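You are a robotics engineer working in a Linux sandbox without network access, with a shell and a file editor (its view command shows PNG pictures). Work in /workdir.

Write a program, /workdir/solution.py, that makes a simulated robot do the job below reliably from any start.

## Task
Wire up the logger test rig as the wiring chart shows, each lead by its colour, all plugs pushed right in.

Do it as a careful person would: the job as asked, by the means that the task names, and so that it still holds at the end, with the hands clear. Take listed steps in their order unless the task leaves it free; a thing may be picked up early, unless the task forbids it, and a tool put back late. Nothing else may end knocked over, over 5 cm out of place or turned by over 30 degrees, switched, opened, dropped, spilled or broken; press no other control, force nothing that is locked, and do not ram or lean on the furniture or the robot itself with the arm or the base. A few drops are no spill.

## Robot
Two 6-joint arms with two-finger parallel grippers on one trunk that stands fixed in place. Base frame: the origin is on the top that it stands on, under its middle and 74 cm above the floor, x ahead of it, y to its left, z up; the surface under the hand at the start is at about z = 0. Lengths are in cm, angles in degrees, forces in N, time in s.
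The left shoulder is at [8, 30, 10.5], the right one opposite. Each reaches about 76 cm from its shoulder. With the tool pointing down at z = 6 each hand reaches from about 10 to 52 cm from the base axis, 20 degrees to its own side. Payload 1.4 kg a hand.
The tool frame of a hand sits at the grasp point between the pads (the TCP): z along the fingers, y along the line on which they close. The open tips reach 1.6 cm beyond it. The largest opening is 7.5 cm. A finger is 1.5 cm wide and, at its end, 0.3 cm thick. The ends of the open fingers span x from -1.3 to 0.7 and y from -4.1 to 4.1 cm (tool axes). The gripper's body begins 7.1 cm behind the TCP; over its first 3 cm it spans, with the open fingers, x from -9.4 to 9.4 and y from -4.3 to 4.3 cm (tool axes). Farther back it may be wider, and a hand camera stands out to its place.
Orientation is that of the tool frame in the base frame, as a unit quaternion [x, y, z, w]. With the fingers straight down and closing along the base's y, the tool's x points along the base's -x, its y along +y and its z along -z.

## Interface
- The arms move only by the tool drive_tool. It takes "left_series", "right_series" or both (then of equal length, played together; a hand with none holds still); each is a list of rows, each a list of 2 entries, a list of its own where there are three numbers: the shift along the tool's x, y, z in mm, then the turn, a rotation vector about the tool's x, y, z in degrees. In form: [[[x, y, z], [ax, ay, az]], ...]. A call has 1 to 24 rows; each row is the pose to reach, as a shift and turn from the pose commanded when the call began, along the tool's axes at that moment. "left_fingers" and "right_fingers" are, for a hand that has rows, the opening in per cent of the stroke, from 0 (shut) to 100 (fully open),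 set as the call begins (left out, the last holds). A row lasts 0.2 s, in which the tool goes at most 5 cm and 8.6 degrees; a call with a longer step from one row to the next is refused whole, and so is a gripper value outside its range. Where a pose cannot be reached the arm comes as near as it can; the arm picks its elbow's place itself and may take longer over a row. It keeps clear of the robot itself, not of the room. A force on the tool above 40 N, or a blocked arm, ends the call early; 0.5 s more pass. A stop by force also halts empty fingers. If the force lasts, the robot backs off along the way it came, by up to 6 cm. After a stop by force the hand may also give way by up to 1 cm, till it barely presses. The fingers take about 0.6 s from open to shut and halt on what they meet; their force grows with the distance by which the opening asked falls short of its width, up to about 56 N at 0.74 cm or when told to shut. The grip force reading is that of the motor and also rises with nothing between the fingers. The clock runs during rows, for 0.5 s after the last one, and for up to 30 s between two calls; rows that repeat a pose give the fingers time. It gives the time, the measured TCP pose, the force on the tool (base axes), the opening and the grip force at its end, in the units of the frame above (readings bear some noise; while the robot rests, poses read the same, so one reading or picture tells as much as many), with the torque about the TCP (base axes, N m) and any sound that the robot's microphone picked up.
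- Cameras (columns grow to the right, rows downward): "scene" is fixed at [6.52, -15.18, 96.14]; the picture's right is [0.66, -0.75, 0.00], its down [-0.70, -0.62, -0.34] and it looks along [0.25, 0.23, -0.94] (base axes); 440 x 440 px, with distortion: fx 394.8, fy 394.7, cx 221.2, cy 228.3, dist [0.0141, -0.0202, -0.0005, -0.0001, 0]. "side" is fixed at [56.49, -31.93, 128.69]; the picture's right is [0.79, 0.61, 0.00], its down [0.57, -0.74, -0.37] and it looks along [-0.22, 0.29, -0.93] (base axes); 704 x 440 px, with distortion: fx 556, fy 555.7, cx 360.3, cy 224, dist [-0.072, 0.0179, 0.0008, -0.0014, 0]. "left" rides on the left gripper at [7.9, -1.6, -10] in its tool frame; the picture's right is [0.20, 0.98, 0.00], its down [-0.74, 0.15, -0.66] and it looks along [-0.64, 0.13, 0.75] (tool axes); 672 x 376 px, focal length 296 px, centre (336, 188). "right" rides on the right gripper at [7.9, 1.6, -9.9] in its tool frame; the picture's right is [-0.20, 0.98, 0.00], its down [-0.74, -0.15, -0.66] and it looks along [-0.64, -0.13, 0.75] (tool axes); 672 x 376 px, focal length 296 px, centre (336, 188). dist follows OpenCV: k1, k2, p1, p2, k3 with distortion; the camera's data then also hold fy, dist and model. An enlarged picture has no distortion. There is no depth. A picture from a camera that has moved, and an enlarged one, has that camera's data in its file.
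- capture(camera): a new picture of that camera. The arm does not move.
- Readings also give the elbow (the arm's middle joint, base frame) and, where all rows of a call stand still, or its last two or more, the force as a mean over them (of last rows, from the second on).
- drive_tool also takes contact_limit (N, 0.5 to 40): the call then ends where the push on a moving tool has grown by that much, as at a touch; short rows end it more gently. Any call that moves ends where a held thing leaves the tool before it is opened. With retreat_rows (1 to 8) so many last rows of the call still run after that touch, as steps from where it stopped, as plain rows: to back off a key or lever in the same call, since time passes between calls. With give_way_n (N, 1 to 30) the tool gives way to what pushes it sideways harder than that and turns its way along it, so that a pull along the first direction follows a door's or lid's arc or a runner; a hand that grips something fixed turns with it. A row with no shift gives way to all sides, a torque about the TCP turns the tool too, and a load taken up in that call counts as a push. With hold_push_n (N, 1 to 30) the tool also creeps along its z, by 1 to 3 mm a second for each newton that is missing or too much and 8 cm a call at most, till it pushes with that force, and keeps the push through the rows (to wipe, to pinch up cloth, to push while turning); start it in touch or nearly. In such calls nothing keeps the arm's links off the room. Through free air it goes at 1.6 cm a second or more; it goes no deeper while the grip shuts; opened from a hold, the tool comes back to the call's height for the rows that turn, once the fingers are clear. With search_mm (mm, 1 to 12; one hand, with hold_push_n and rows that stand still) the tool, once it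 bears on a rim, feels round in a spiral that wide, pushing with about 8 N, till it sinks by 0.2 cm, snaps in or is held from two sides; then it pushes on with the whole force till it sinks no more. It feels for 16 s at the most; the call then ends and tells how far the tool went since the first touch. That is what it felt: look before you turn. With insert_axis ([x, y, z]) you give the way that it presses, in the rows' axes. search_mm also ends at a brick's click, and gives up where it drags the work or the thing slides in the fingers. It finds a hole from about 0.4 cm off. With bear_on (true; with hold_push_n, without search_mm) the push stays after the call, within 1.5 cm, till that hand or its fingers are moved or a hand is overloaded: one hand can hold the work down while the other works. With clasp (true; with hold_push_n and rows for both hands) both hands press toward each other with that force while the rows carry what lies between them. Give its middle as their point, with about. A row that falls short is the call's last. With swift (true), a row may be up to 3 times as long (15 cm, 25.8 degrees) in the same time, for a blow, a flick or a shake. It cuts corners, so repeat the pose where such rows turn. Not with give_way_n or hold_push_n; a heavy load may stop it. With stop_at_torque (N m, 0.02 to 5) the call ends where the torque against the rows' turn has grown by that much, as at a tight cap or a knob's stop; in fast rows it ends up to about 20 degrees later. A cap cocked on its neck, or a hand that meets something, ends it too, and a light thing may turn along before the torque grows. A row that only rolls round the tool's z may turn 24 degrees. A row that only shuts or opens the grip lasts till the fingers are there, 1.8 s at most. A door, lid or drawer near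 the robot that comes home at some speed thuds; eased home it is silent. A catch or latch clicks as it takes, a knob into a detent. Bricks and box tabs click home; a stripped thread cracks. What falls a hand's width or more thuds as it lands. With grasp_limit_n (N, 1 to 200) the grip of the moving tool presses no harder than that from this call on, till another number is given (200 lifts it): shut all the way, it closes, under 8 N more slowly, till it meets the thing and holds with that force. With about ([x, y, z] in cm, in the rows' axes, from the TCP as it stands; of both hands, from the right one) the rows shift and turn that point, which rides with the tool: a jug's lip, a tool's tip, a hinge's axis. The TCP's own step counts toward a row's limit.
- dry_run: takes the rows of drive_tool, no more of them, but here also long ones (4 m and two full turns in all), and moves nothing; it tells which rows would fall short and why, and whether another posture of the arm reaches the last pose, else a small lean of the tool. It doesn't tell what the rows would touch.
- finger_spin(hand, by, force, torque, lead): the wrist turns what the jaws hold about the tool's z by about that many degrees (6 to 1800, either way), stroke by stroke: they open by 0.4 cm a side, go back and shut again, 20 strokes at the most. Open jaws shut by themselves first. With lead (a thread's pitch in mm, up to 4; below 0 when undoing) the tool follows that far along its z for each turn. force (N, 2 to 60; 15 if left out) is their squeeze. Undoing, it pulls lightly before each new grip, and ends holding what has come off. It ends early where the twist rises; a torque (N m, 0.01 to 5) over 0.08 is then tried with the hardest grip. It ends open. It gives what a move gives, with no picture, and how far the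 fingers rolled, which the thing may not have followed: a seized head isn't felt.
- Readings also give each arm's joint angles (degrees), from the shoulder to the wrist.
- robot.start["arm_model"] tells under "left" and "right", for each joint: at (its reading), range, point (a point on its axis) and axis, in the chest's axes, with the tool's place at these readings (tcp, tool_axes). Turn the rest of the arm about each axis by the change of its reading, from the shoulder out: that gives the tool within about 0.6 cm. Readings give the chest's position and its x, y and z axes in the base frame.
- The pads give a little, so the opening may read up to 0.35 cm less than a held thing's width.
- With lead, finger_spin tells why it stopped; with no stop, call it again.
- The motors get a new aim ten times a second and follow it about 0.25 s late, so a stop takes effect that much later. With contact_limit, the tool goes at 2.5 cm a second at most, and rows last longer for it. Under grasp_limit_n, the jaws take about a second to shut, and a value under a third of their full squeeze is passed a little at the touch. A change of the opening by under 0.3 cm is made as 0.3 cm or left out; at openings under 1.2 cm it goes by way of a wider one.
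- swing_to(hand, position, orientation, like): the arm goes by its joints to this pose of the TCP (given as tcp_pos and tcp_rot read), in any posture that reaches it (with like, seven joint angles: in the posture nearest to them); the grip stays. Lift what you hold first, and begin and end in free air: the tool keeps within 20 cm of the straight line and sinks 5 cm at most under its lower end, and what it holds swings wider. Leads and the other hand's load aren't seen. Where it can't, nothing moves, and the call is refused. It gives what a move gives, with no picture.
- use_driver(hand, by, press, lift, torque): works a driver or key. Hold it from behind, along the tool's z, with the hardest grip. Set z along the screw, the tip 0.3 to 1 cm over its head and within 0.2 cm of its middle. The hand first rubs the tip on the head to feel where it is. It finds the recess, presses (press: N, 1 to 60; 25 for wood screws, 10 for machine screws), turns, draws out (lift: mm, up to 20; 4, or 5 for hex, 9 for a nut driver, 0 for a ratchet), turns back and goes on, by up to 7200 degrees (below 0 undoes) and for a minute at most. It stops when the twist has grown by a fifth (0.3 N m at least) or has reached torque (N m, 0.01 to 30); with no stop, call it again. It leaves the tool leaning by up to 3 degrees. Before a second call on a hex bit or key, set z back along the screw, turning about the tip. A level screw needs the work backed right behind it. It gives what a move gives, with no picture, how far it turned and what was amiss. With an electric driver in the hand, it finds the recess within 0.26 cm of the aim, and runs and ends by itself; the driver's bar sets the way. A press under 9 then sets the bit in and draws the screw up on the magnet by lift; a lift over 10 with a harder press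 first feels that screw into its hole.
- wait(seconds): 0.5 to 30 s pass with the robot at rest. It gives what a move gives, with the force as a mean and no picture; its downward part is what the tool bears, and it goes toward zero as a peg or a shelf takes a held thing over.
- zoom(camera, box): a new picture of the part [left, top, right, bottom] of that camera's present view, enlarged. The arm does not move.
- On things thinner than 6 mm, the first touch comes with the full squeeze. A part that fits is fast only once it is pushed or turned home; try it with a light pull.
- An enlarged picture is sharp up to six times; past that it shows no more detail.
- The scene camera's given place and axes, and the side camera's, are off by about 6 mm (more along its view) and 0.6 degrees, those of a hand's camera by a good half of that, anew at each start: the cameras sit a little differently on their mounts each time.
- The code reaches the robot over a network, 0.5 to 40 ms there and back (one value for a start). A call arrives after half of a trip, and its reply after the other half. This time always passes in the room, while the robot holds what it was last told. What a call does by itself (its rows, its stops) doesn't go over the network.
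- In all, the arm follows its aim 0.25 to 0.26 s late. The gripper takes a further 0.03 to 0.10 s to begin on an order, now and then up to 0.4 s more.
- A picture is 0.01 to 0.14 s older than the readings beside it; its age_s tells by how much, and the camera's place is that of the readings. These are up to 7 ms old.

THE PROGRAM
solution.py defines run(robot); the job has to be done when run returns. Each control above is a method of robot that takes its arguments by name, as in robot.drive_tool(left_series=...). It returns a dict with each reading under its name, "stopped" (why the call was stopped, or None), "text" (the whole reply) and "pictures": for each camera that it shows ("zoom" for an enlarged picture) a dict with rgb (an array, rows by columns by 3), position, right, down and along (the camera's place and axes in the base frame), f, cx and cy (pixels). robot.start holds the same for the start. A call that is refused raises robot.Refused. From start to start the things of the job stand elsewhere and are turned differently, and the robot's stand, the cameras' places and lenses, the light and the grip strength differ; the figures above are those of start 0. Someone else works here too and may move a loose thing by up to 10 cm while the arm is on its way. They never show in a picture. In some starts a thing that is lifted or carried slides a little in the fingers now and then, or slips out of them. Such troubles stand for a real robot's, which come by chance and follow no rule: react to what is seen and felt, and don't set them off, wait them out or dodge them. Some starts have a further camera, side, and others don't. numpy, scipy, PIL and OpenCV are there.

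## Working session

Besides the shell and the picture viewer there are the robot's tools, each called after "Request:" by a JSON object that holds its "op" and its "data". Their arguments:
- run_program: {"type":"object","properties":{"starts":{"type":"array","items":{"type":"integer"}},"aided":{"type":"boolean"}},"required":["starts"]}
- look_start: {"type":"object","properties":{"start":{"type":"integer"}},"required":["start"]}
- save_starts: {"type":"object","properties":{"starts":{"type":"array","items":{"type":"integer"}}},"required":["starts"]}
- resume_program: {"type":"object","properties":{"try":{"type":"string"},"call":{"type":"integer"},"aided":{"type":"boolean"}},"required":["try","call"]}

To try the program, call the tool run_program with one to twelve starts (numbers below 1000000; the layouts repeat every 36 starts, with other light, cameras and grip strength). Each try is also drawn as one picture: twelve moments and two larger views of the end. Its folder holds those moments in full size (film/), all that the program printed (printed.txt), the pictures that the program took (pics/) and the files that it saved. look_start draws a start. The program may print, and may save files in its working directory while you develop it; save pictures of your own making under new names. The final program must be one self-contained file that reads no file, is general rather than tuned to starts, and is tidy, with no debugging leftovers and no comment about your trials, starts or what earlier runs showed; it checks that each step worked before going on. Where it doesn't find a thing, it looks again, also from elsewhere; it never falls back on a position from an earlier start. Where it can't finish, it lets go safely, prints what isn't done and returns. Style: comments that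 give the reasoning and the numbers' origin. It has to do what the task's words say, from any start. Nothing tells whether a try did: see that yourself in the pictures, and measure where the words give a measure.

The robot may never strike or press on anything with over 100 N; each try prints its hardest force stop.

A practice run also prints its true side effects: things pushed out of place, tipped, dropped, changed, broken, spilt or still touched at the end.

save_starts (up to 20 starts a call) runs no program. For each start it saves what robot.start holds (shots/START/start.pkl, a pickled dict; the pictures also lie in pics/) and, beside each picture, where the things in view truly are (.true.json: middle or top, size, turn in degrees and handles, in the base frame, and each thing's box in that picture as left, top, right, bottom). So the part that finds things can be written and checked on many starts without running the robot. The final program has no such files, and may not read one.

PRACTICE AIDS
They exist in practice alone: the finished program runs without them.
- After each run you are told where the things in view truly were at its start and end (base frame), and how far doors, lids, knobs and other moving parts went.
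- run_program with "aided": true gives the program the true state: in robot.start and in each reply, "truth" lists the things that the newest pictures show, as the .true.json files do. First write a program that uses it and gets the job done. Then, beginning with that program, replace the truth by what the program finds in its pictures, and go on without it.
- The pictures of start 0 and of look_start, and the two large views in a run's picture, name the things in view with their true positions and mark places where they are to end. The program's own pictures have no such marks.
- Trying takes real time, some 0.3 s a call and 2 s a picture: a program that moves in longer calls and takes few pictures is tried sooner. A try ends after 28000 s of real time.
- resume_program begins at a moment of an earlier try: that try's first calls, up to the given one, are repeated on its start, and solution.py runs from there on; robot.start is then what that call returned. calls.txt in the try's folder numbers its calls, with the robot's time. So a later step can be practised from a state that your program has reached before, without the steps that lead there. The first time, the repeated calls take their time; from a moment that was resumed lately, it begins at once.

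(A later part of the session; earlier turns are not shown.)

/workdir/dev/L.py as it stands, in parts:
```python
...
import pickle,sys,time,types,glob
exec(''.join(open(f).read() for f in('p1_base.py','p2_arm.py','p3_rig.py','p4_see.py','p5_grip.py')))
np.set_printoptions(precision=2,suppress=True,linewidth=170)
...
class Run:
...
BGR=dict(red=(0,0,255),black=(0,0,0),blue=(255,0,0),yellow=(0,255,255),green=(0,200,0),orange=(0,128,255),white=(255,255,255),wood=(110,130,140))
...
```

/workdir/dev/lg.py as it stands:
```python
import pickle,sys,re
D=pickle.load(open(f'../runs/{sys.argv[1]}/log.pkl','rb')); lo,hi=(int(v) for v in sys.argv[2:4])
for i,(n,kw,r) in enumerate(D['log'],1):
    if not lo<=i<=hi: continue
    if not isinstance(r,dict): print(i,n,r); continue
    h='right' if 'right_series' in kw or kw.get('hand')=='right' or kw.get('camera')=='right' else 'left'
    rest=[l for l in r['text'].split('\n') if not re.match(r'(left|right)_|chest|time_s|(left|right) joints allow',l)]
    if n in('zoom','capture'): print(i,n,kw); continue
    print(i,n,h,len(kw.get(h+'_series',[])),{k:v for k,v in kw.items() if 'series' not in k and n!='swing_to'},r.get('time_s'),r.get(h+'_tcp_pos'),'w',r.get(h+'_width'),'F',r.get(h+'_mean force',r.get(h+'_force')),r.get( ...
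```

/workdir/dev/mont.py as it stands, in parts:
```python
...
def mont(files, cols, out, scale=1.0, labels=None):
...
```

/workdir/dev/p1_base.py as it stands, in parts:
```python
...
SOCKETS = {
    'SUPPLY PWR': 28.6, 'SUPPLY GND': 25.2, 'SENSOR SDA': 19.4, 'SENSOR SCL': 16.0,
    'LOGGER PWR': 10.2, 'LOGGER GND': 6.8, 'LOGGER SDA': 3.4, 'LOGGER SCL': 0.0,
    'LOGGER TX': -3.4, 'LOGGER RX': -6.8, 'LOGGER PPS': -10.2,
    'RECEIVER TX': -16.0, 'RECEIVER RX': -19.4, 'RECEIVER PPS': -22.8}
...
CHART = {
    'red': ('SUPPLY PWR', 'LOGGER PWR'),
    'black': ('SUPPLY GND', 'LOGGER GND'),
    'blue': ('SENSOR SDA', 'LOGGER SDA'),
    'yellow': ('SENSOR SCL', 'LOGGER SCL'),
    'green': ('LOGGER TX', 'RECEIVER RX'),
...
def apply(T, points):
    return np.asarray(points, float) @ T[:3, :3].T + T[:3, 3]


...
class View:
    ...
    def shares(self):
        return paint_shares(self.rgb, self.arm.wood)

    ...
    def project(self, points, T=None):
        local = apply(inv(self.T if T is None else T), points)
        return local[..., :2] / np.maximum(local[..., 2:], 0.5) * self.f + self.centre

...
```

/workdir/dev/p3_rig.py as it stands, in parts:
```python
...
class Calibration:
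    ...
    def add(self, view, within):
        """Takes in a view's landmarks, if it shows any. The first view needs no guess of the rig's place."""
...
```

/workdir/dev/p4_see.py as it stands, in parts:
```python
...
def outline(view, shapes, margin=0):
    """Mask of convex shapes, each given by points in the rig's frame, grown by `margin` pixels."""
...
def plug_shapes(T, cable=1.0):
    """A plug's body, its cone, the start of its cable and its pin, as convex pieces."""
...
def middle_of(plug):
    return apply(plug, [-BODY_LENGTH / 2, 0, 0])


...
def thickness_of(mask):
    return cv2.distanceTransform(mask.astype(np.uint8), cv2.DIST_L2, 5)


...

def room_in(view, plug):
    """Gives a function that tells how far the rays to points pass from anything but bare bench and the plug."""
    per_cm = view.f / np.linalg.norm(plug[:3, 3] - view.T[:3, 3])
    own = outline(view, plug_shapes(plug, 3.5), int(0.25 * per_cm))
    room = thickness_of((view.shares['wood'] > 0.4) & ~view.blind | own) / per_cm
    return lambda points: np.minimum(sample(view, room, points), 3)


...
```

```bash
cd /workdir/dev; cat > nt.sh <<'E'
#!/bin/bash
# nt.sh RUN [grep pattern]
grep -E "${2:-TROUBLE|order|round|plan|aside|lag|study}" ../runs/$1/notes.txt | sed -e 's/  */ /g; s/\[ /[/g; s/ \]/]/g' | cut -c1-${3:-120}
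E
chmod +x nt.sh; ./nt.sh 016_start0 | head -90
```

```text
31 order ('black', 'blue', 'yellow', 'green', 'red', 'white', 'orange')
41 study black [-5.52 6.03 0.59] -6.65 0.03 0.93 1.00
41 plan left [35, 1.8, 0, 0] [-0.57 0.38 1.] [2.35 2.65] 0
81 study black [-4.72 1.58 0.61] -14.15 0.02 0.91 1.00
81 plan left [35, 1.8, 0, 0] [-0.56 0.38 1.] [1.62 1.99] 0
124 study blue [-5.89 28.44 0.65] 1.72 0.02 0.93 1.00
124 plan left [35, 1.8, 0, 0] [-0.57 -0.07 1.] [2.61 1.59] 0
165 study blue [-5.8 32.08 0.65] 30.62 0.02 0.92 1.00
165 plan left [35, 1.8, 0, 0] [-0.57 0.37 1.] [2.66 2.85] 0
226 study yellow [-8.03 14.33 0.6] 3.59 0.02 0.71 1.00
226 plan left [35, 1.8, 0, 0] [-0.57 -0.08 1.] [1.01 0.71 0.64 0.72 0.56] 0
237 lag 0.88 [-10.4 13.84 2.69]
238 lag 1.15 [-11.6 13.67 4.79]
238 TROUBLE yellow a lead has caught
253 study yellow [-8.38 14.11 0.59] 3.20 0.02 0.74 1.00
253 plan left [42, 2.1, -15, -10] [-0.56 -0.07 1.] [0.99 0.29 0.65] 1
264 aside [-8. 29.18] 0
265 lag 0.96 [-11.14 14.49 2.86]
265 TROUBLE yellow a lead has caught
277 study yellow [-8.48 13.95 0.58] -6.11 0.00 0.77 1.00
277 plan left [20, 1.9, 0, 0] [-0.56 -0.08 1.] [1.09 0.65] 2
285 aside [-10. 28.82] 0
286 lag 0.95 [-10.81 13.99 2.57]
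286 TROUBLE yellow a lead has caught
298 study yellow [-8.73 13.75 0.6] -2.89 0.01 0.72 1.00
298 plan left [20, 4.8, 0, 0] [-0.41 -0.09 1.] [1.02 0.07] 3
304 aside [-8. 13.69] 0
321 study yellow [-7.85 13.68 0.63] 2.69 0.02 0.79 0.90
321 plan left [35, 1.8, 0, 0] [-0.56 -0.08 1.] [1.14 0.66 0.85] 4
332 lag 1.27 [-10.4 13.55 2.53]
332 TROUBLE yellow a lead has caught
347 study yellow [-7.5 13.8 0.6] 6.50 0.01 0.77 0.66
347 plan left [35, 1.8, 0, 0] [-0.58 -0.53 1.] [1.06 0.63 1.22] 4
357 lag 0.67 [-10.07 13.29 2.5]
358 lag 1.22 [-11.27 12.18 4.59]
358 TROUBLE yellow a lead has caught
370 study yellow [-7.23 13.68 0.59] 7.06 0.03 0.82 0.63
370 plan left [20, 4.8, 0, 0] [-0.42 -0.06 1.] [0.53 0.] 3
379 aside [-8. 28.83] 0
380 lag 1.03 [-12.44 12.91 2.61]
380 TROUBLE yellow a lead has caught
392 study yellow [-7.11 13.9 0.58] 12.09 0.03 0.82 0.58
392 plan left [35, 1.8, 0, 0] [-0.56 -0.08 1.] [1.05 0.91] 4
406 lag 0.47 [-10.79 12.89 4.68]
407 lag 1.38 [-11.97 12.72 6.78]
407 TROUBLE yellow a lead has caught
420 study green [-7.17 -22.2 0.6] -14.54 0.02 0.93 1.00
420 plan right [35, 1.8, 0, 0] [-0.58 0.11 1.] [3. 3.] 0
459 study green [-7.55 -26.6 0.58] -36.91 0.02 0.91 1.00
459 plan right [35, 1.8, 0, 0] [-0.58 0.1 1.] [3. 3.] 0
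504 study red [-8.96 22.5 0.59] -2.86 0.02 0.94 1.00
504 plan left [35, 1.8, 0, 0] [-0.57 0.37 1.] [1.57 1.77] 0
545 study red [-8.86 18.69 0.66] -38.24 0.02 0.86 1.00
545 plan left [35, 1.8, 0, 0] [-0.57 0.38 1.] [0.47 1.13] 0
555 TROUBLE red the fingers closed on nothing
575 study red [-8.43 18.74 0.64] -48.77 0.02 0.80 1.00
575 plan left [42, 2.1, -15, -10] [-0.55 0.38 1.] [0.41 1.13 0.07 0. 0.29] 1
585 aside [-12. 20.78] 0
602 study red [-11.91 19.94 0.61] -59.98 0.02 0.93 1.00
602 plan left [35, 1.8, 0, 0] [-0.56 0.39 1.] [2.52 2.64] 0
648 study white [-6.59 -11.19 0.66] -26.24 0.01 0.84 0.86
648 plan right [35, 1.8, 0, 0] [-0.58 -0.34 1.] [2.6 2.84] 0
688 study white [-3.63 -16.74 0.58] -1.75 0.02 0.86 0.87
688 plan right [35, 1.8, 0, -10] [-0.58 -0.34 1.] [0.54 0.88] 0
698 lag 1.24 [-7.68 -17.19 4.57]
698 TROUBLE white a lead has caught
710 study white [-3.8 -16.78 0.65] -5.67 0.02 0.80 0.83
710 plan right [42, 2.1, -15, -10] [-0.56 -0.34 1.] [0.71 1.4] 1
716 aside [-8. -22.91] 0
719 lag 1.72 [-8.41 -20.29 2.53]
719 TROUBLE white a lead has caught
731 study white [-4.01 -17.04 0.63] -18.93 0.02 0.88 0.99
731 plan right [35, 1.9, 0, 0] [-0.58 -0.35 1.] [0.6 1.38] 2
742 aside [-8. -23.45] 0
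743 lag 0.54 [-6.56 -15.96 2.62]
744 lag 0.46 [-7.35 -18.46 2.55]
745 lag 1.21 [-8.13 -20.95 2.48]
745 TROUBLE white a lead has caught
757 study white [-4.26 -17.04 0.62] -19.71 0.02 0.93 0.99
757 plan right [20, 4.8, 0, 0] [-0.45 0.05 1.] [1.9 1.7] 3
763 aside [-8. -23.47] 0
766 lag 0.84 [-10.67 -20.74 2.41]
767 lag 1.81 [-11.36 -23.47 2.43]
767 TROUBLE white a lead has caught
787 study white [-0.7 -49.42 0.6] 118.01 0.01 0.00 0.01
787 TROUBLE white the plug was not where it had been seen
796 study white [-7.24 -23.27 0.64] -29.59 0.02 0.89 0.99
796 plan right [42, 2.1, -15, -10] [-0.57 -0.34 1.] [1.77 3.] 1
802 aside [-10. -26.9] 0
817 study white [-9.8 -27.4 0.61] -47.85 0.01 0.84 0.99
```

```bash
cd /workdir/dev; python3 L.py 016_start0 3 0.7 120,124,161,165,220,223,226,231,318,366,541,551; python3 lg.py 016_start0 226 243 | cut -c1-170
```

```text
226 zoom {'camera': 'left', 'box': [117, 62, 322, 177]}
227 drive_tool left 7 {'left_fingers': 0.0} 225.3 [32.15, 16.39, 10.33] w 0.0 F [0.8, 1.0, 1.0]   
228 drive_tool left 10 {} 227.8 [36.41, 16.95, 2.9] w 0.0 F [-0.5, -1.3, 1.8]   
229 drive_tool left 3 {'left_fingers': 34.66666666666667} 229.1 [36.37, 16.91, 2.86] w 2.61 F [-0.63, -0.38, 1.19]   
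230 zoom {'camera': 'left', 'box': [267, 88, 410, 168]}
231 drive_tool left 5 {} 230.7 [36.85, 16.8, 1.84] w 2.61 F [-0.7, -0.1, 3.6]   
232 drive_tool left 3 {} 231.8 [36.78, 16.67, 1.77] w 2.61 F [-0.4, 0.4, 3.6]   
233 drive_tool left 3 {} 232.9 [36.79, 16.68, 1.67] w 2.61 F [-1.3, 0.5, 3.0]   
234 drive_tool left 3 {} 234.1 [36.78, 16.66, 1.59] w 2.61 F [0.1, 0.7, 4.3]   
235 drive_tool left 3 {} 235.2 [36.84, 16.75, 1.53] w 2.61 F [-0.1, -0.6, 3.7]   
236 drive_tool left 3 {'left_fingers': 0.0} 237.1 [36.87, 16.63, 1.49] w 1.22 F [0.1, -0.1, 2.67]   
237 drive_tool left 3 {} 238.2 [35.61, 16.3, 2.47] w 1.07 F [3.3, -0.5, 0.0]   
238 drive_tool left 3 {} 239.3 [34.71, 16.31, 4.7] w 1.07 F [2.6, 4.5, -0.5]   
239 drive_tool left 5 {} 240.9 [36.5, 16.31, 1.81] w 1.07 F [-2.8, -0.3, 5.9]   
240 drive_tool left 3 {'left_fingers': 30.66666666666667} 242.2 [36.59, 16.43, 1.4] w 2.26 F [-1.49, -0.13, 1.95]   
241 drive_tool left 7 {} 244.1 [33.35, 16.75, 5.03] w 2.26 F [0.1, -0.5, -1.5]   
242 drive_tool left 9 {'left_fingers': 100.0} 246.4 [32.34, 15.39, 14.91] w 7.51 F [-2.2, 1.3, -1.7]   
243 capture {'camera': 'left'}
```

View /workdir/dev/v/a.png

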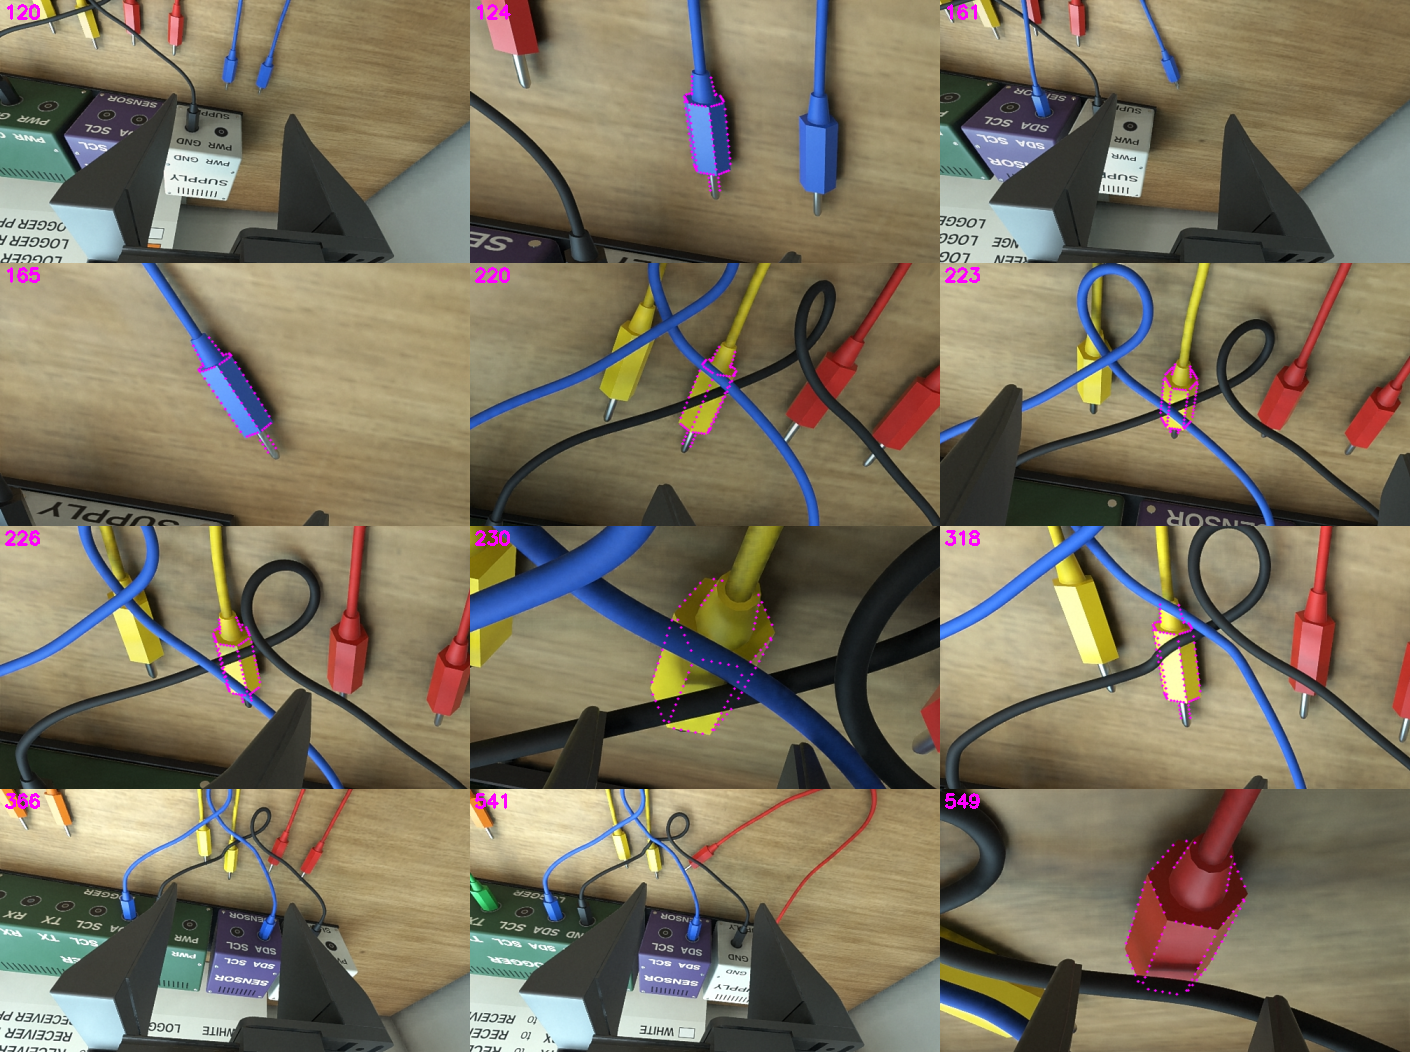

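```bash
cd /workdir/dev; ./nt.sh 016_start0 | sed -n 91,108p; echo; ./nt.sh 016_start17 | head -75; python3 L.py 016_start0 3 0.7 684,688,692,705,708,713,726,752,760
```

```text
817 plan right [35, 1.8, 0, 0] [-0.58 0.11 1.] [3. 3.] 0
858 study orange [-7.26 -6.43 0.61] 38.72 0.02 0.82 1.00
858 plan right [35, 1.8, 0, 0] [-0.7 0.57 1.] [0.61 0.54 1.11] 0
901 study orange [-9.49 -4.45 0.58] 49.98 0.02 0.93 1.00
901 plan right [35, 1.8, 0, 0] [-0.58 -0.35 1.] [1.91 3.] 0
988 round 12
1004 study yellow [-7.58 13.57 0.57] 10.43 0.02 0.73 0.54
1004 plan left [35, 1.8, 0, 0] [-0.56 -0.53 1.] [0.98 0.65 1.54] 8
1015 lag 0.87 [-10.1 12.75 2.56]
1016 lag 0.59 [-11.28 11.64 4.66]
1017 lag 0.67 [-12.46 10.53 6.76]
1018 lag 1.11 [-13.64 9.43 8.86]
1018 TROUBLE yellow a lead has caught
1033 study yellow [-8.1 13.26 0.65] 10.12 0.02 0.88 0.71
1033 plan left [42, 2.1, -15, -10] [-0.56 -0.08 1.] [2.03 1.89] 9
1041 aside [-8. 1.48] 0
1043 lag 0.99 [-10.56 10.39 2.76]
1043 TROUBLE yellow a lead has caught

31 order ('orange', 'yellow', 'blue', 'black', 'red', 'green', 'white')
40 study orange [-6.76 -3.89 0.65] -5.09 0.02 0.91 1.00
40 plan right [35, 1.8, 0, 0] [-0.56 0.08 1.] [3. 3.] 0
78 study orange [-4.7 0.85 0.59] 5.76 0.03 0.97 1.00
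78 plan right [35, 1.8, 0, 0] [-0.55 -0.38 1.] [1.8 2.02] 0
123 study yellow [-5.9 17.31 0.61] -1.89 0.02 0.89 1.00
123 plan left [35, 1.8, 0, 0] [-0.56 0.36 1.] [2.69 2.97] 0
161 study yellow [-3.87 12.5 0.63] -1.20 0.02 0.83 1.00
161 plan left [35, 1.8, 0, 0] [-0.56 0.37 1.] [1.15 1.22] 0
212 study blue [5.51 34.46 0.64] -1.78 0.02 0.91 1.00
212 plan left [35, 1.8, 0, -10] [-1.06 -0.09 1.] [1.12 0.59 0. 1.11] 0
255 study blue [3.75 36.84 0.62] 27.33 0.02 0.94 1.00
255 plan left [35, 1.8, 0, -10] [-0.9 0.39 1.] [1.6 1.87] 0
306 study black [-8.51 6.46 0.59] 70.36 0.02 0.89 1.00
306 plan right [35, 1.8, 0, 0] [-0.54 -0.38 1.] [0.4 0.71] 0
363 study black [-10.13 10.74 0.63] 56.92 0.01 0.73 1.00
363 plan right [35, 1.8, 0, 0] [-0.55 -0.52 1.] [0.48 0.33 0.88 0. 0.] 0
374 TROUBLE black the fingers closed on nothing
396 study black [-9.96 10.87 0.6] 59.60 0.02 0.77 1.00
396 plan right [42, 2.1, -15, -10] [-0.55 -0.36 1.] [0. 0.48 0. 0. 0.] 1
406 TROUBLE black the fingers closed on nothing
427 study black [-9.47 10.83 0.61] 57.09 0.02 0.71 1.00
427 plan left [20, 1.9, 0, 0] [-0.55 -0.52 1.] [0.66 0.44 0.91 0.13 0.18] 2
437 aside [-12. 14.9] 0
438 lag 0.52 [-10.13 8.24 3.49]
439 lag 0.86 [-10.71 9.91 3.22]
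440 lag 1.93 [-11.3 11.57 2.96]
440 TROUBLE black a lead has caught
455 study black [-8.38 11.33 0.6] 59.19 0.01 0.77 0.86
455 plan left [42, 2.1, -15, -10] [-0.56 0.39 1.] [1.61 1.83] 1
466 aside [-12. 15.42] 0
468 lag 0.82 [-11.17 10.72 2.73]
470 lag 0.75 [-12.55 14.08 2.54]
471 lag 0.90 [-13.24 15.76 2.45]
471 TROUBLE black a lead has caught
483 study black [-8.71 9.96 0.67] 23.36 0.02 0.73 0.95
483 plan left [42, 2.1, -15, -10] [-0.53 -0.06 1.] [0.8 0.67] 1
492 aside [-12. 14.97] 0
493 lag 1.07 [-11.81 9.33 2.69]
493 TROUBLE black a lead has caught
513 study black [-9.7 8.75 0.7] 6.21 0.01 0.84 0.95
513 plan left [35, 1.8, 0, 0] [-0.57 -0.08 1.] [0.86 0.33 0.53 0.36 0.29] 0
527 TROUBLE black the fingers closed on nothing
547 study black [-9.69 8.45 0.71] 2.86 0.01 0.84 0.93
547 plan left [42, 2.1, -15, -10] [-0.54 -0.07 1.] [0.84 0.26 0.33 0.34 0.08] 1
557 aside [-12. 16.01] 0
560 lag 0.79 [-13.1 13.9 2.53]
561 lag 1.50 [-13.24 16.35 2.45]
561 TROUBLE black a lead has caught
573 study red [-11.18 24.83 0.6] 17.72 0.02 0.94 1.00
573 plan left [35, 1.8, 0, 0] [-0.56 -0.08 1.] [2.66 1.63] 0
617 study red [-9.3 20.22 0.59] -47.93 0.02 0.93 1.00
617 plan left [35, 1.8, 0, 0] [-0.55 -0.09 1.] [3. 3.] 0
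659 study green [-8.69 -20.55 0.57] 23.29 0.02 0.90 1.00
659 plan right [35, 1.8, 0, 0] [-0.55 -0.38 1.] [2.66 3.] 0
670 TROUBLE green a pose was out of reach
682 study green [-8.89 -20.35 0.57] 24.72 0.02 0.92 1.00
682 plan right [42, 2.1, -15, -10] [-0.53 -0.36 1.] [2.69 3.] 1
691 TROUBLE green a pose was out of reach
703 study green [-8.76 -20.74 0.56] 10.55 0.02 0.92 1.00
703 plan right [20, 1.9, 0, 0] [-0.54 -0.37 1.] [2.51 3.] 2
709 aside [-10. -22.01] 0
723 study green [-9.92 -22.01 0.62] 2.81 0.02 0.92 1.00
723 plan right [35, 1.8, 0, 0] [-0.56 -0.37 1.] [1.56 2.89] 0
734 TROUBLE green a pose was out of reach
746 study green [-11.52 -19.24 0.58] 22.86 0.02 0.94 1.00
746 plan right [35, 1.8, 0, 0] [-0.55 0.08 1.] [3. 3.] 0
756 TROUBLE green a pose was out of reach
760 TROUBLE green a pose was out of reach
763 TROUBLE green a pose was out of reach
766 TROUBLE green a pose was out of reach
769 TROUBLE white a pose was out of reach
772 TROUBLE white a pose was out of reach
775 TROUBLE white a pose was out of reach
778 TROUBLE white a pose was out of reach
```

View /workdir/dev/v/a.png

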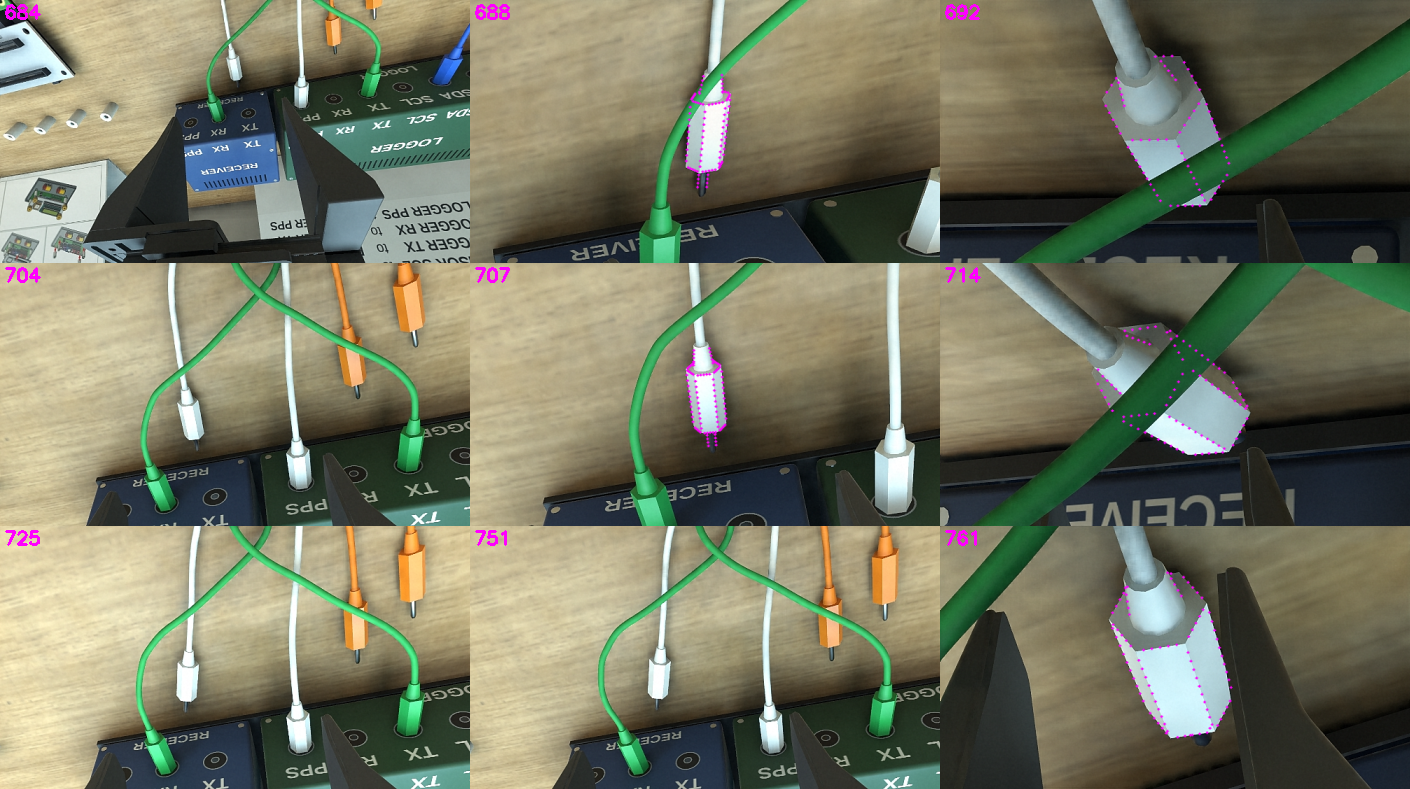

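```bash
cd /workdir/dev; python3 lg.py 016_start17 667 672 j | cut -c1-420; python3 lg.py 016_start17 754 761 j | cut -c1-420; python3 - <<'E'
import pickle
D=pickle.load(open('../runs/016_start17/log.pkl','rb')); print(D['start']['arm_model']['right']['range'])
E
```

```text
667 drive_tool right 3 {} 733.8 [29.69, -23.88, 2.58] w 1.22 F [0.7, 0.8, 0.4] [10.9, -25.0, 0.0, 151.6, 18.2, 82.2, -9.7]  
668 drive_tool right 3 {} 734.9 [28.49, -24.73, 4.68] w 1.22 F [0.1, 0.4, -0.7] [9.0, -30.8, 0.0, 149.3, 26.7, 81.2, -11.1]  
669 drive_tool right 3 {} 736.1 [27.42, -25.58, 6.75] w 1.22 F [-0.6, 1.6, -1.0] [6.5, -35.5, 0.0, 146.3, 34.5, 79.8, -13.2]  
670 drive_tool right 3 {} 736.8 [27.09, -25.79, 7.35] w 1.22 F [0.7, 0.8, -0.6] [5.9, -36.7, 0.0, 145.4, 36.7, 79.4, -13.7]  ["right hand out of reach, approached as far as the arm can: row 1 (row 1: the arm would meet the robot's body; short by 0.6 cm and 0.0 degrees)"]
671 drive_tool right 8 {} 739.0 [31.39, -22.92, 2.29] w 1.22 F [-0.9, 0.4, -0.4] [12.6, -19.2, 0.0, 149.1, 14.7, 82.9, -9.2]  
672 drive_tool right 3 {'right_fingers': 30.66666666666667} 740.3 [31.52, -22.83, 2.33] w 2.32 F [-0.5, -0.66, -0.45] [12.8, -19.2, 0.0, 149.1, 14.4, 83.1, -8.9]  
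754 drive_tool right 3 {'right_fingers': 0.0} 829.3 [28.63, -21.8, 2.06] w 1.22 F [0.07, -0.14, -0.2] [18.8, -26.4, 0.0, 153.9, 16.2, 87.6, -2.9]  
755 drive_tool right 3 {} 830.4 [26.84, -22.56, 2.61] w 1.22 F [1.1, 1.1, 0.5] [18.4, -33.9, 0.0, 156.0, 21.0, 87.5, -3.0]  
756 drive_tool right 3 {} 831.4 [25.87, -22.39, 4.33] w 1.22 F [0.2, -0.6, -1.6] [19.9, -37.8, 0.0, 153.2, 28.1, 88.0, -2.4]  ["right hand out of reach, approached as far as the arm can: row 2 (row 2: the arm would meet the robot's body; short by 0.4 cm and 0.0 degrees)"]
757 drive_tool right 5 {} 832.9 [28.5, -21.56, 2.16] w 1.22 F [-0.7, -1.0, -0.1] [19.1, -26.3, 0.0, 153.5, 16.8, 87.2, -2.7]  
758 drive_tool right 3 {'right_fingers': 30.66666666666667} 834.3 [28.56, -21.54, 2.18] w 2.32 F [0.0, -0.3, -0.31] [19.1, -26.4, 0.0, 153.5, 16.6, 87.2, -2.7]  
759 drive_tool right 7 {} 836.0 [26.21, -22.62, 5.77] w 2.32 F [-0.1, 0.5, -1.1] [18.4, -37.9, 0.0, 150.0, 31.4, 87.0, -3.0]  ["right hand out of reach, approached as far as the arm can: row 6 (row 6: the arm would meet the robot's body; short by 0.8 cm and 0.0 degrees)"]
760 drive_tool right 11 {'right_fingers': 100.0} 837.3 [26.33, -22.63, 6.03] w 7.48 F [-0.1, -0.4, -0.7] [18.1, -37.8, 0.0, 149.3, 31.8, 86.8, -3.0]  ["right hand out of reach, approached as far as the arm can: row 1 (row 1: the arm would meet the robot's body; short by 2.4 cm and 0.0 degrees)"]
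761 drive_tool right 3 {'right_fingers': 30.66666666666667} 838.8 [26.34, -22.66, 6.04] w 2.28 F [-0.27, 0.12, -0.71] [18.3, -37.8, 0.0, 149.3, 31.8, 87.0, -3.2]  
[[-148.0, 173.0], [-88.0, 118.0], [0.0, 0.0], [2.0, 175.0], [-88.0, 88.0], [2.0, 178.0], [-118.0, 118.0]]
```

```bash
cd /workdir/dev
grep places ../runs/016_start*/notes.txt | cut -c1-400; cat > t_ord.py <<'E'
import numpy as np, itertools, functools, time
exec(open('p1_base.py').read())
SH={'open':[(0,0),(-16,0)],'arch':[(0,0),(-5.5,0.01),(-8,0.09),(-11,0.26),(-14,0.4),(-15.3,0.5)],'loop':[(0,0),(-5,.02),(-6.5,.16),(-8,.38),(-9,.56),(-11,.62),(-12.5,.5)]}
OTHER={a:b for p in CHART.values() for a,b in (p,p[::-1])}
@functools.cache
def leg(s,shape):
    p=np.array(SH[shape]); t=np.linspace(0,len(p)-1,40); x,sh=(np.interp(t,range(len(p)),c) for c in p.T)
    return x+1j*(SOCKETS[s]+sh*(SOCKETS[OTHER[s]]-SOCKETS[s]))
@functools.cache
def dist(site,s,shape):
    x,y,h=site; pts=x+1j*y-np.exp(1j*np.radians(h))*np.array([-1,0.5,2,3.5])
    return np.abs(pts[:,None]-leg(s,shape)).min()
def hind(site,legs): return sum(max(3.3-dist(site,*l),0)**2 for l in legs)/2
def moves(state):
    loose,legs=state
    for c,site in loose:
        rest=[o for k,o in loose if k==c and o!=site]; fil={s for s,_ in legs}
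        for s in CHART[c]:
            if s in fil: continue
            y=SOCKETS[s]; cost=hind(site,legs); d=min([dist(site,*l) for l in legs],default=9)
            nl={(k,o) for k,o in loose if k!=c}
            if rest:
                o=rest[0]; side=np.sign(o[1]-site[1]); sp=side*(o[1]-y)
                cost+=0.3*max(sp-17,0)+1.0*max(2.5-sp,0)+0.2*len([1 for _,sh in legs if sh=='open'])
                nl.add((c,(o[0]+1,y+side*np.clip(sp,-17,17),side*np.clip(4*(sp-4)+3*(-site[0]-5),0,70)))); ng=legs|{(s,'open')}
            else:
                crossed=(site[1]-SOCKETS[OTHER[s]])*(y-SOCKETS[OTHER[s]])<0; sh='loop' if crossed else 'arch'; cost+=0.7*crossed
                ng=legs-{(OTHER[s],'open')}|{(s,sh),(OTHER[s],sh)}
            yield cost,(c[:3],round(site[1]),y,round(d,1)),(frozenset(nl),frozenset(ng))
def search(loose,W,leadlevel):
    beam={(frozenset(loose),frozenset()):(0,())}
    for _ in range(14):
        g={}
        for st,(paid,path) in beam.items():
            for cost,m,ns in moves(st):
                if leadlevel and len(path)%2 and m[0]!=path[-1][0]: continue
                if ns not in g or g[ns][0]>paid+cost: g[ns]=(paid+cost,path+(m,))
        beam=dict(sorted(g.items(),key=lambda kv:kv[1][0]+sum(hind(s,kv[0][1]) for _,s in kv[0][0]))[:W])
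    return min(beam.values())
rng=np.random.default_rng(0)
for k in range(8):
    off=rng.uniform(-3.5,2); L=[]
    for c,y in zip(('blue','red','yellow','black','orange','white','green'),(34,23,15,6.5,-2,-10.5,-21)):
        y+=off+rng.uniform(-1,1); x=rng.uniform(-11,-5.5); h=rng.uniform(-20,20)
        L+=[(c,(x,y+2,h)),(c,(x,y-2,h))]
    for W,ll in((300,True),(30,False),(200,False)):
        t=time.time(); c,p=search(L,W,ll); print(W,'%.1f'%c,sorted(float(m[3]) for m in p)[:5],'t%.1f'%(time.time()-t))
    print('   ',' '.join('%s%d>%d'%m[:3] for m in p))
E
python3 t_ord.py
```

```text
../runs/016_start0/notes.txt:31 places {'red': [[-8.0, 22.0], [-8.0, 18.0]], 'black': [[-4.0, 6.0], [-4.0, 2.0]], 'blue': [[-5.0, 28.0], [-5.0, 32.0]], 'yellow': [[-7.0, 14.0], [-8.0, 11.0]], 'green': [[-6.0, -22.0], [-7.0, -26.0]], 'orange': [[-8.0, -3.0], [-7.0, -7.0]], 'white': [[-5.0, -12.0], [-7.0, -16.0]]}
../runs/016_start17/notes.txt:31 places {'red': [[-10.0, 25.0], [-10.0, 22.0]], 'black': [[-9.0, 7.0], [-9.0, 9.0]], 'blue': [[7.0, 38.0], [7.0, 34.0]], 'yellow': [[-5.0, 17.0], [-5.0, 13.0]], 'green': [[-8.0, -20.0], [-6.0, -24.0]], 'orange': [[-5.0, -4.0], [-5.0, -0.0]], 'white': [[-5.0, -13.0], [-6.0, -9.0]]}
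300 15.3 [0.4, 1.1, 1.2, 2.3, 2.8] t0.7
30 7.7 [1.0, 2.3, 2.6, 2.8, 3.2] t0.2
200 7.2 [1.0, 2.0, 2.6, 3.2, 4.6] t0.9
    gre-19>-19 whi-12>-22 whi-8>-10 ora-5>-16 ora-1>-6 gre-23>-3 yel13>0 red26>28 red22>10 bla9>25 bla8>6 yel17>16 blu32>19 blu36>3
300 12.8 [0.6, 0.7, 0.9, 2.5, 4.2] t0.7
30 11.3 [0.9, 1.1, 2.3, 4.2, 4.4] t0.1
200 9.5 [0.7, 0.9, 4.2, 5.7, 5.7] t0.9
    gre-19>-19 whi-11>-22 whi-7>-10 ora-4>-16 ora0>-6 gre-23>-3 yel13>0 bla8>6 yel17>16 red26>28 red22>10 bla4>25 blu32>19 blu36>3
300 11.2 [0.2, 1.6, 1.7, 2.4, 2.5] t0.6
30 6.0 [1.8, 2.4, 3.0, 3.2, 4.3] t0.2
200 5.8 [1.6, 2.4, 2.5, 3.2, 4.3] t0.9
    gre-20>-19 whi-14>-22 whi-10>-10 ora-5>-16 ora-1>-6 gre-24>-3 yel11>0 bla7>25 bla8>6 yel15>16 red19>10 red23>28 blu31>19 blu35>3
300 10.2 [0.5, 0.8, 2.3, 2.4, 2.8] t0.6
30 5.6 [2.2, 2.4, 2.8, 3.8, 3.9] t0.1
200 5.6 [2.2, 2.4, 2.8, 3.8, 3.9] t0.9
    whi-11>-10 gre-21>-19 whi-15>-22 ora-6>-16 ora-2>-6 gre-25>-3 red23>28 bla6>25 yel12>0 yel16>16 bla8>6 red19>10 blu30>19 blu34>3
300 11.3 [0.4, 1.3, 1.6, 2.5, 2.8] t0.6
30 6.3 [1.6, 2.1, 3.2, 3.2, 3.5] t0.2
200 6.3 [1.6, 2.1, 3.2, 3.2, 3.5] t0.9
    gre-21>-19 whi-16>-22 whi-12>-10 ora-7>-16 ora-3>-6 gre-25>-3 yel11>0 bla6>25 yel15>16 bla8>6 red17>10 blu30>19 blu34>3 red21>28
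300 15.8 [0.3, 0.9, 1.1, 1.7, 2.3] t0.7
30 10.9 [1.3, 1.5, 1.9, 2.3, 3.5] t0.1
200 8.7 [1.1, 1.3, 2.7, 3.2, 3.7] t0.9
    gre-20>-19 whi-12>-22 whi-8>-10 gre-24>-3 ora-4>-16 ora0>-6 yel16>16 bla4>6 yel12>0 red21>10 blu31>19 red25>28 bla8>25 blu35>3
300 10.0 [0.2, 1.9, 2.1, 2.2, 2.6] t0.7
30 9.2 [1.0, 1.4, 2.2, 2.5, 4.9] t0.2
200 7.0 [1.0, 1.4, 3.1, 3.4, 3.4] t0.9
    gre-18>-3 gre-20>-19 whi-12>-22 whi-8>-10 ora-2>-16 ora1>-6 red27>28 yel14>0 red23>10 bla6>6 bla10>25 yel17>16 blu33>19 blu36>3
300 14.1 [0.2, 0.4, 1.7, 1.7, 2.9] t0.6
30 8.0 [0.2, 2.9, 2.9, 3.8, 4.4] t0.2
200 8.0 [0.2, 2.9, 2.9, 3.8, 4.4] t0.9
    gre-22>-19 whi-11>-10 whi-15>-22 ora-5>-16 ora-1>-6 gre-26>-3 yel15>16 bla7>6 yel11>0 red20>10 bla3>25 blu30>19 blu34>3 red24>28
```

```bash
cd /workdir/dev; python3 - <<'E'
s=open('p4_see.py').read()
i=s.index('def room_in')
s=s[:i]+'''def cable_points(views, plug):
    """Points on the leads round a loose plug, and the colour of each.

    A point counts if two views show the same colour there and none shows bare bench. The plug itself
    is left out; it hides what lies before and behind it, as the hand and the rig do.
    """
    level = np.arange(-11, 11, 0.2)
    points = np.stack(np.meshgrid(level, level, np.arange(0.2, 7.5, 0.2)), -1).reshape(-1, 3) + middle_of(plug) * [1, 1, 0]
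    votes = np.zeros((len(points), len(CHART)), np.int8)
    for view in views:
        per_cm = view.f / np.linalg.norm(plug[:3, 3] - view.T[:3, 3])
        known = ~view.blind & ~outline(view, plug_shapes(plug, 0), int(0.15 * per_cm))
        bare = known & (thickness_of(view.shares['wood'] > 0.4) > 0.1 * per_cm)
        labels = np.select([bare, known & (view.shares['wood'] < 0.4)],
                           [-2, np.argmax([view.shares[colour] for colour in CHART], axis=0)], -1)
        pixels = np.round(view.project(points)).astype(int)
        seen = np.full(len(points), -1)
        inside = view.inside(pixels)
        seen[inside] = labels[pixels[inside, 1], pixels[inside, 0]]
        votes += seen[:, None] == np.arange(len(CHART))
        points, votes = points[seen > -2], votes[seen > -2]
    solid = votes.max(axis=1) > 1
    return points[solid], np.array(list(CHART))[votes[solid].argmax(axis=1)]
'''
open('p4_see.py','w').write(s)
E
cat > t_cl.py <<'E'
from L import *
R=Run(sys.argv[1]); ims=[]
for end in map(int,sys.argv[2].split(',')):
    N=[n for n,t,_,_ in R.notes if t=='study' and end-16<n<=end]; plug=[p for n,t,_,p in R.notes if n==end and t=='study'][0]
    V=[R.view(n-int(sys.argv[3])) for n in N]
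    if len(V)>3: V=V[1:4]
    t=time.time(); P,C=cable_points(V,plug); print(end,len(V),len(P),'%.2f'%(time.time()-t))
    m=middle_of(plug); im=np.full((330,480,3),(110,130,140),np.uint8)
    for p,c in sorted(zip(P,C),key=lambda q:q[0][2]):
        u=(int(165+15*(p[1]-m[1])),int(165+15*(p[0]-m[0]))); cv2.circle(im,u,1,BGR[c],-1); cv2.circle(im,(int(345+15*p[2]),u[1]),1,BGR[c],-1)
    a,b=[(int(165+15*(p[1]-m[1])),int(165+15*(p[0]-m[0]))) for p in apply(plug,[[0,0,0],[-2.55,0,0]])]; cv2.line(im,a,b,(255,0,255),8); cv2.line(im,(345,0),(345,330),(0,0,0))
    ims+=[cv2.resize(V[0].rgb[...,::-1],(480,268)),im]
mont(ims,4,'v/a.png',0.8)
E
python3 t_cl.py 016_start0 226,575,710,858 1
```

```text
226 3 5868 0.21
575 3 5007 0.15
710 2 1605 0.12
858 3 3767 0.15
```

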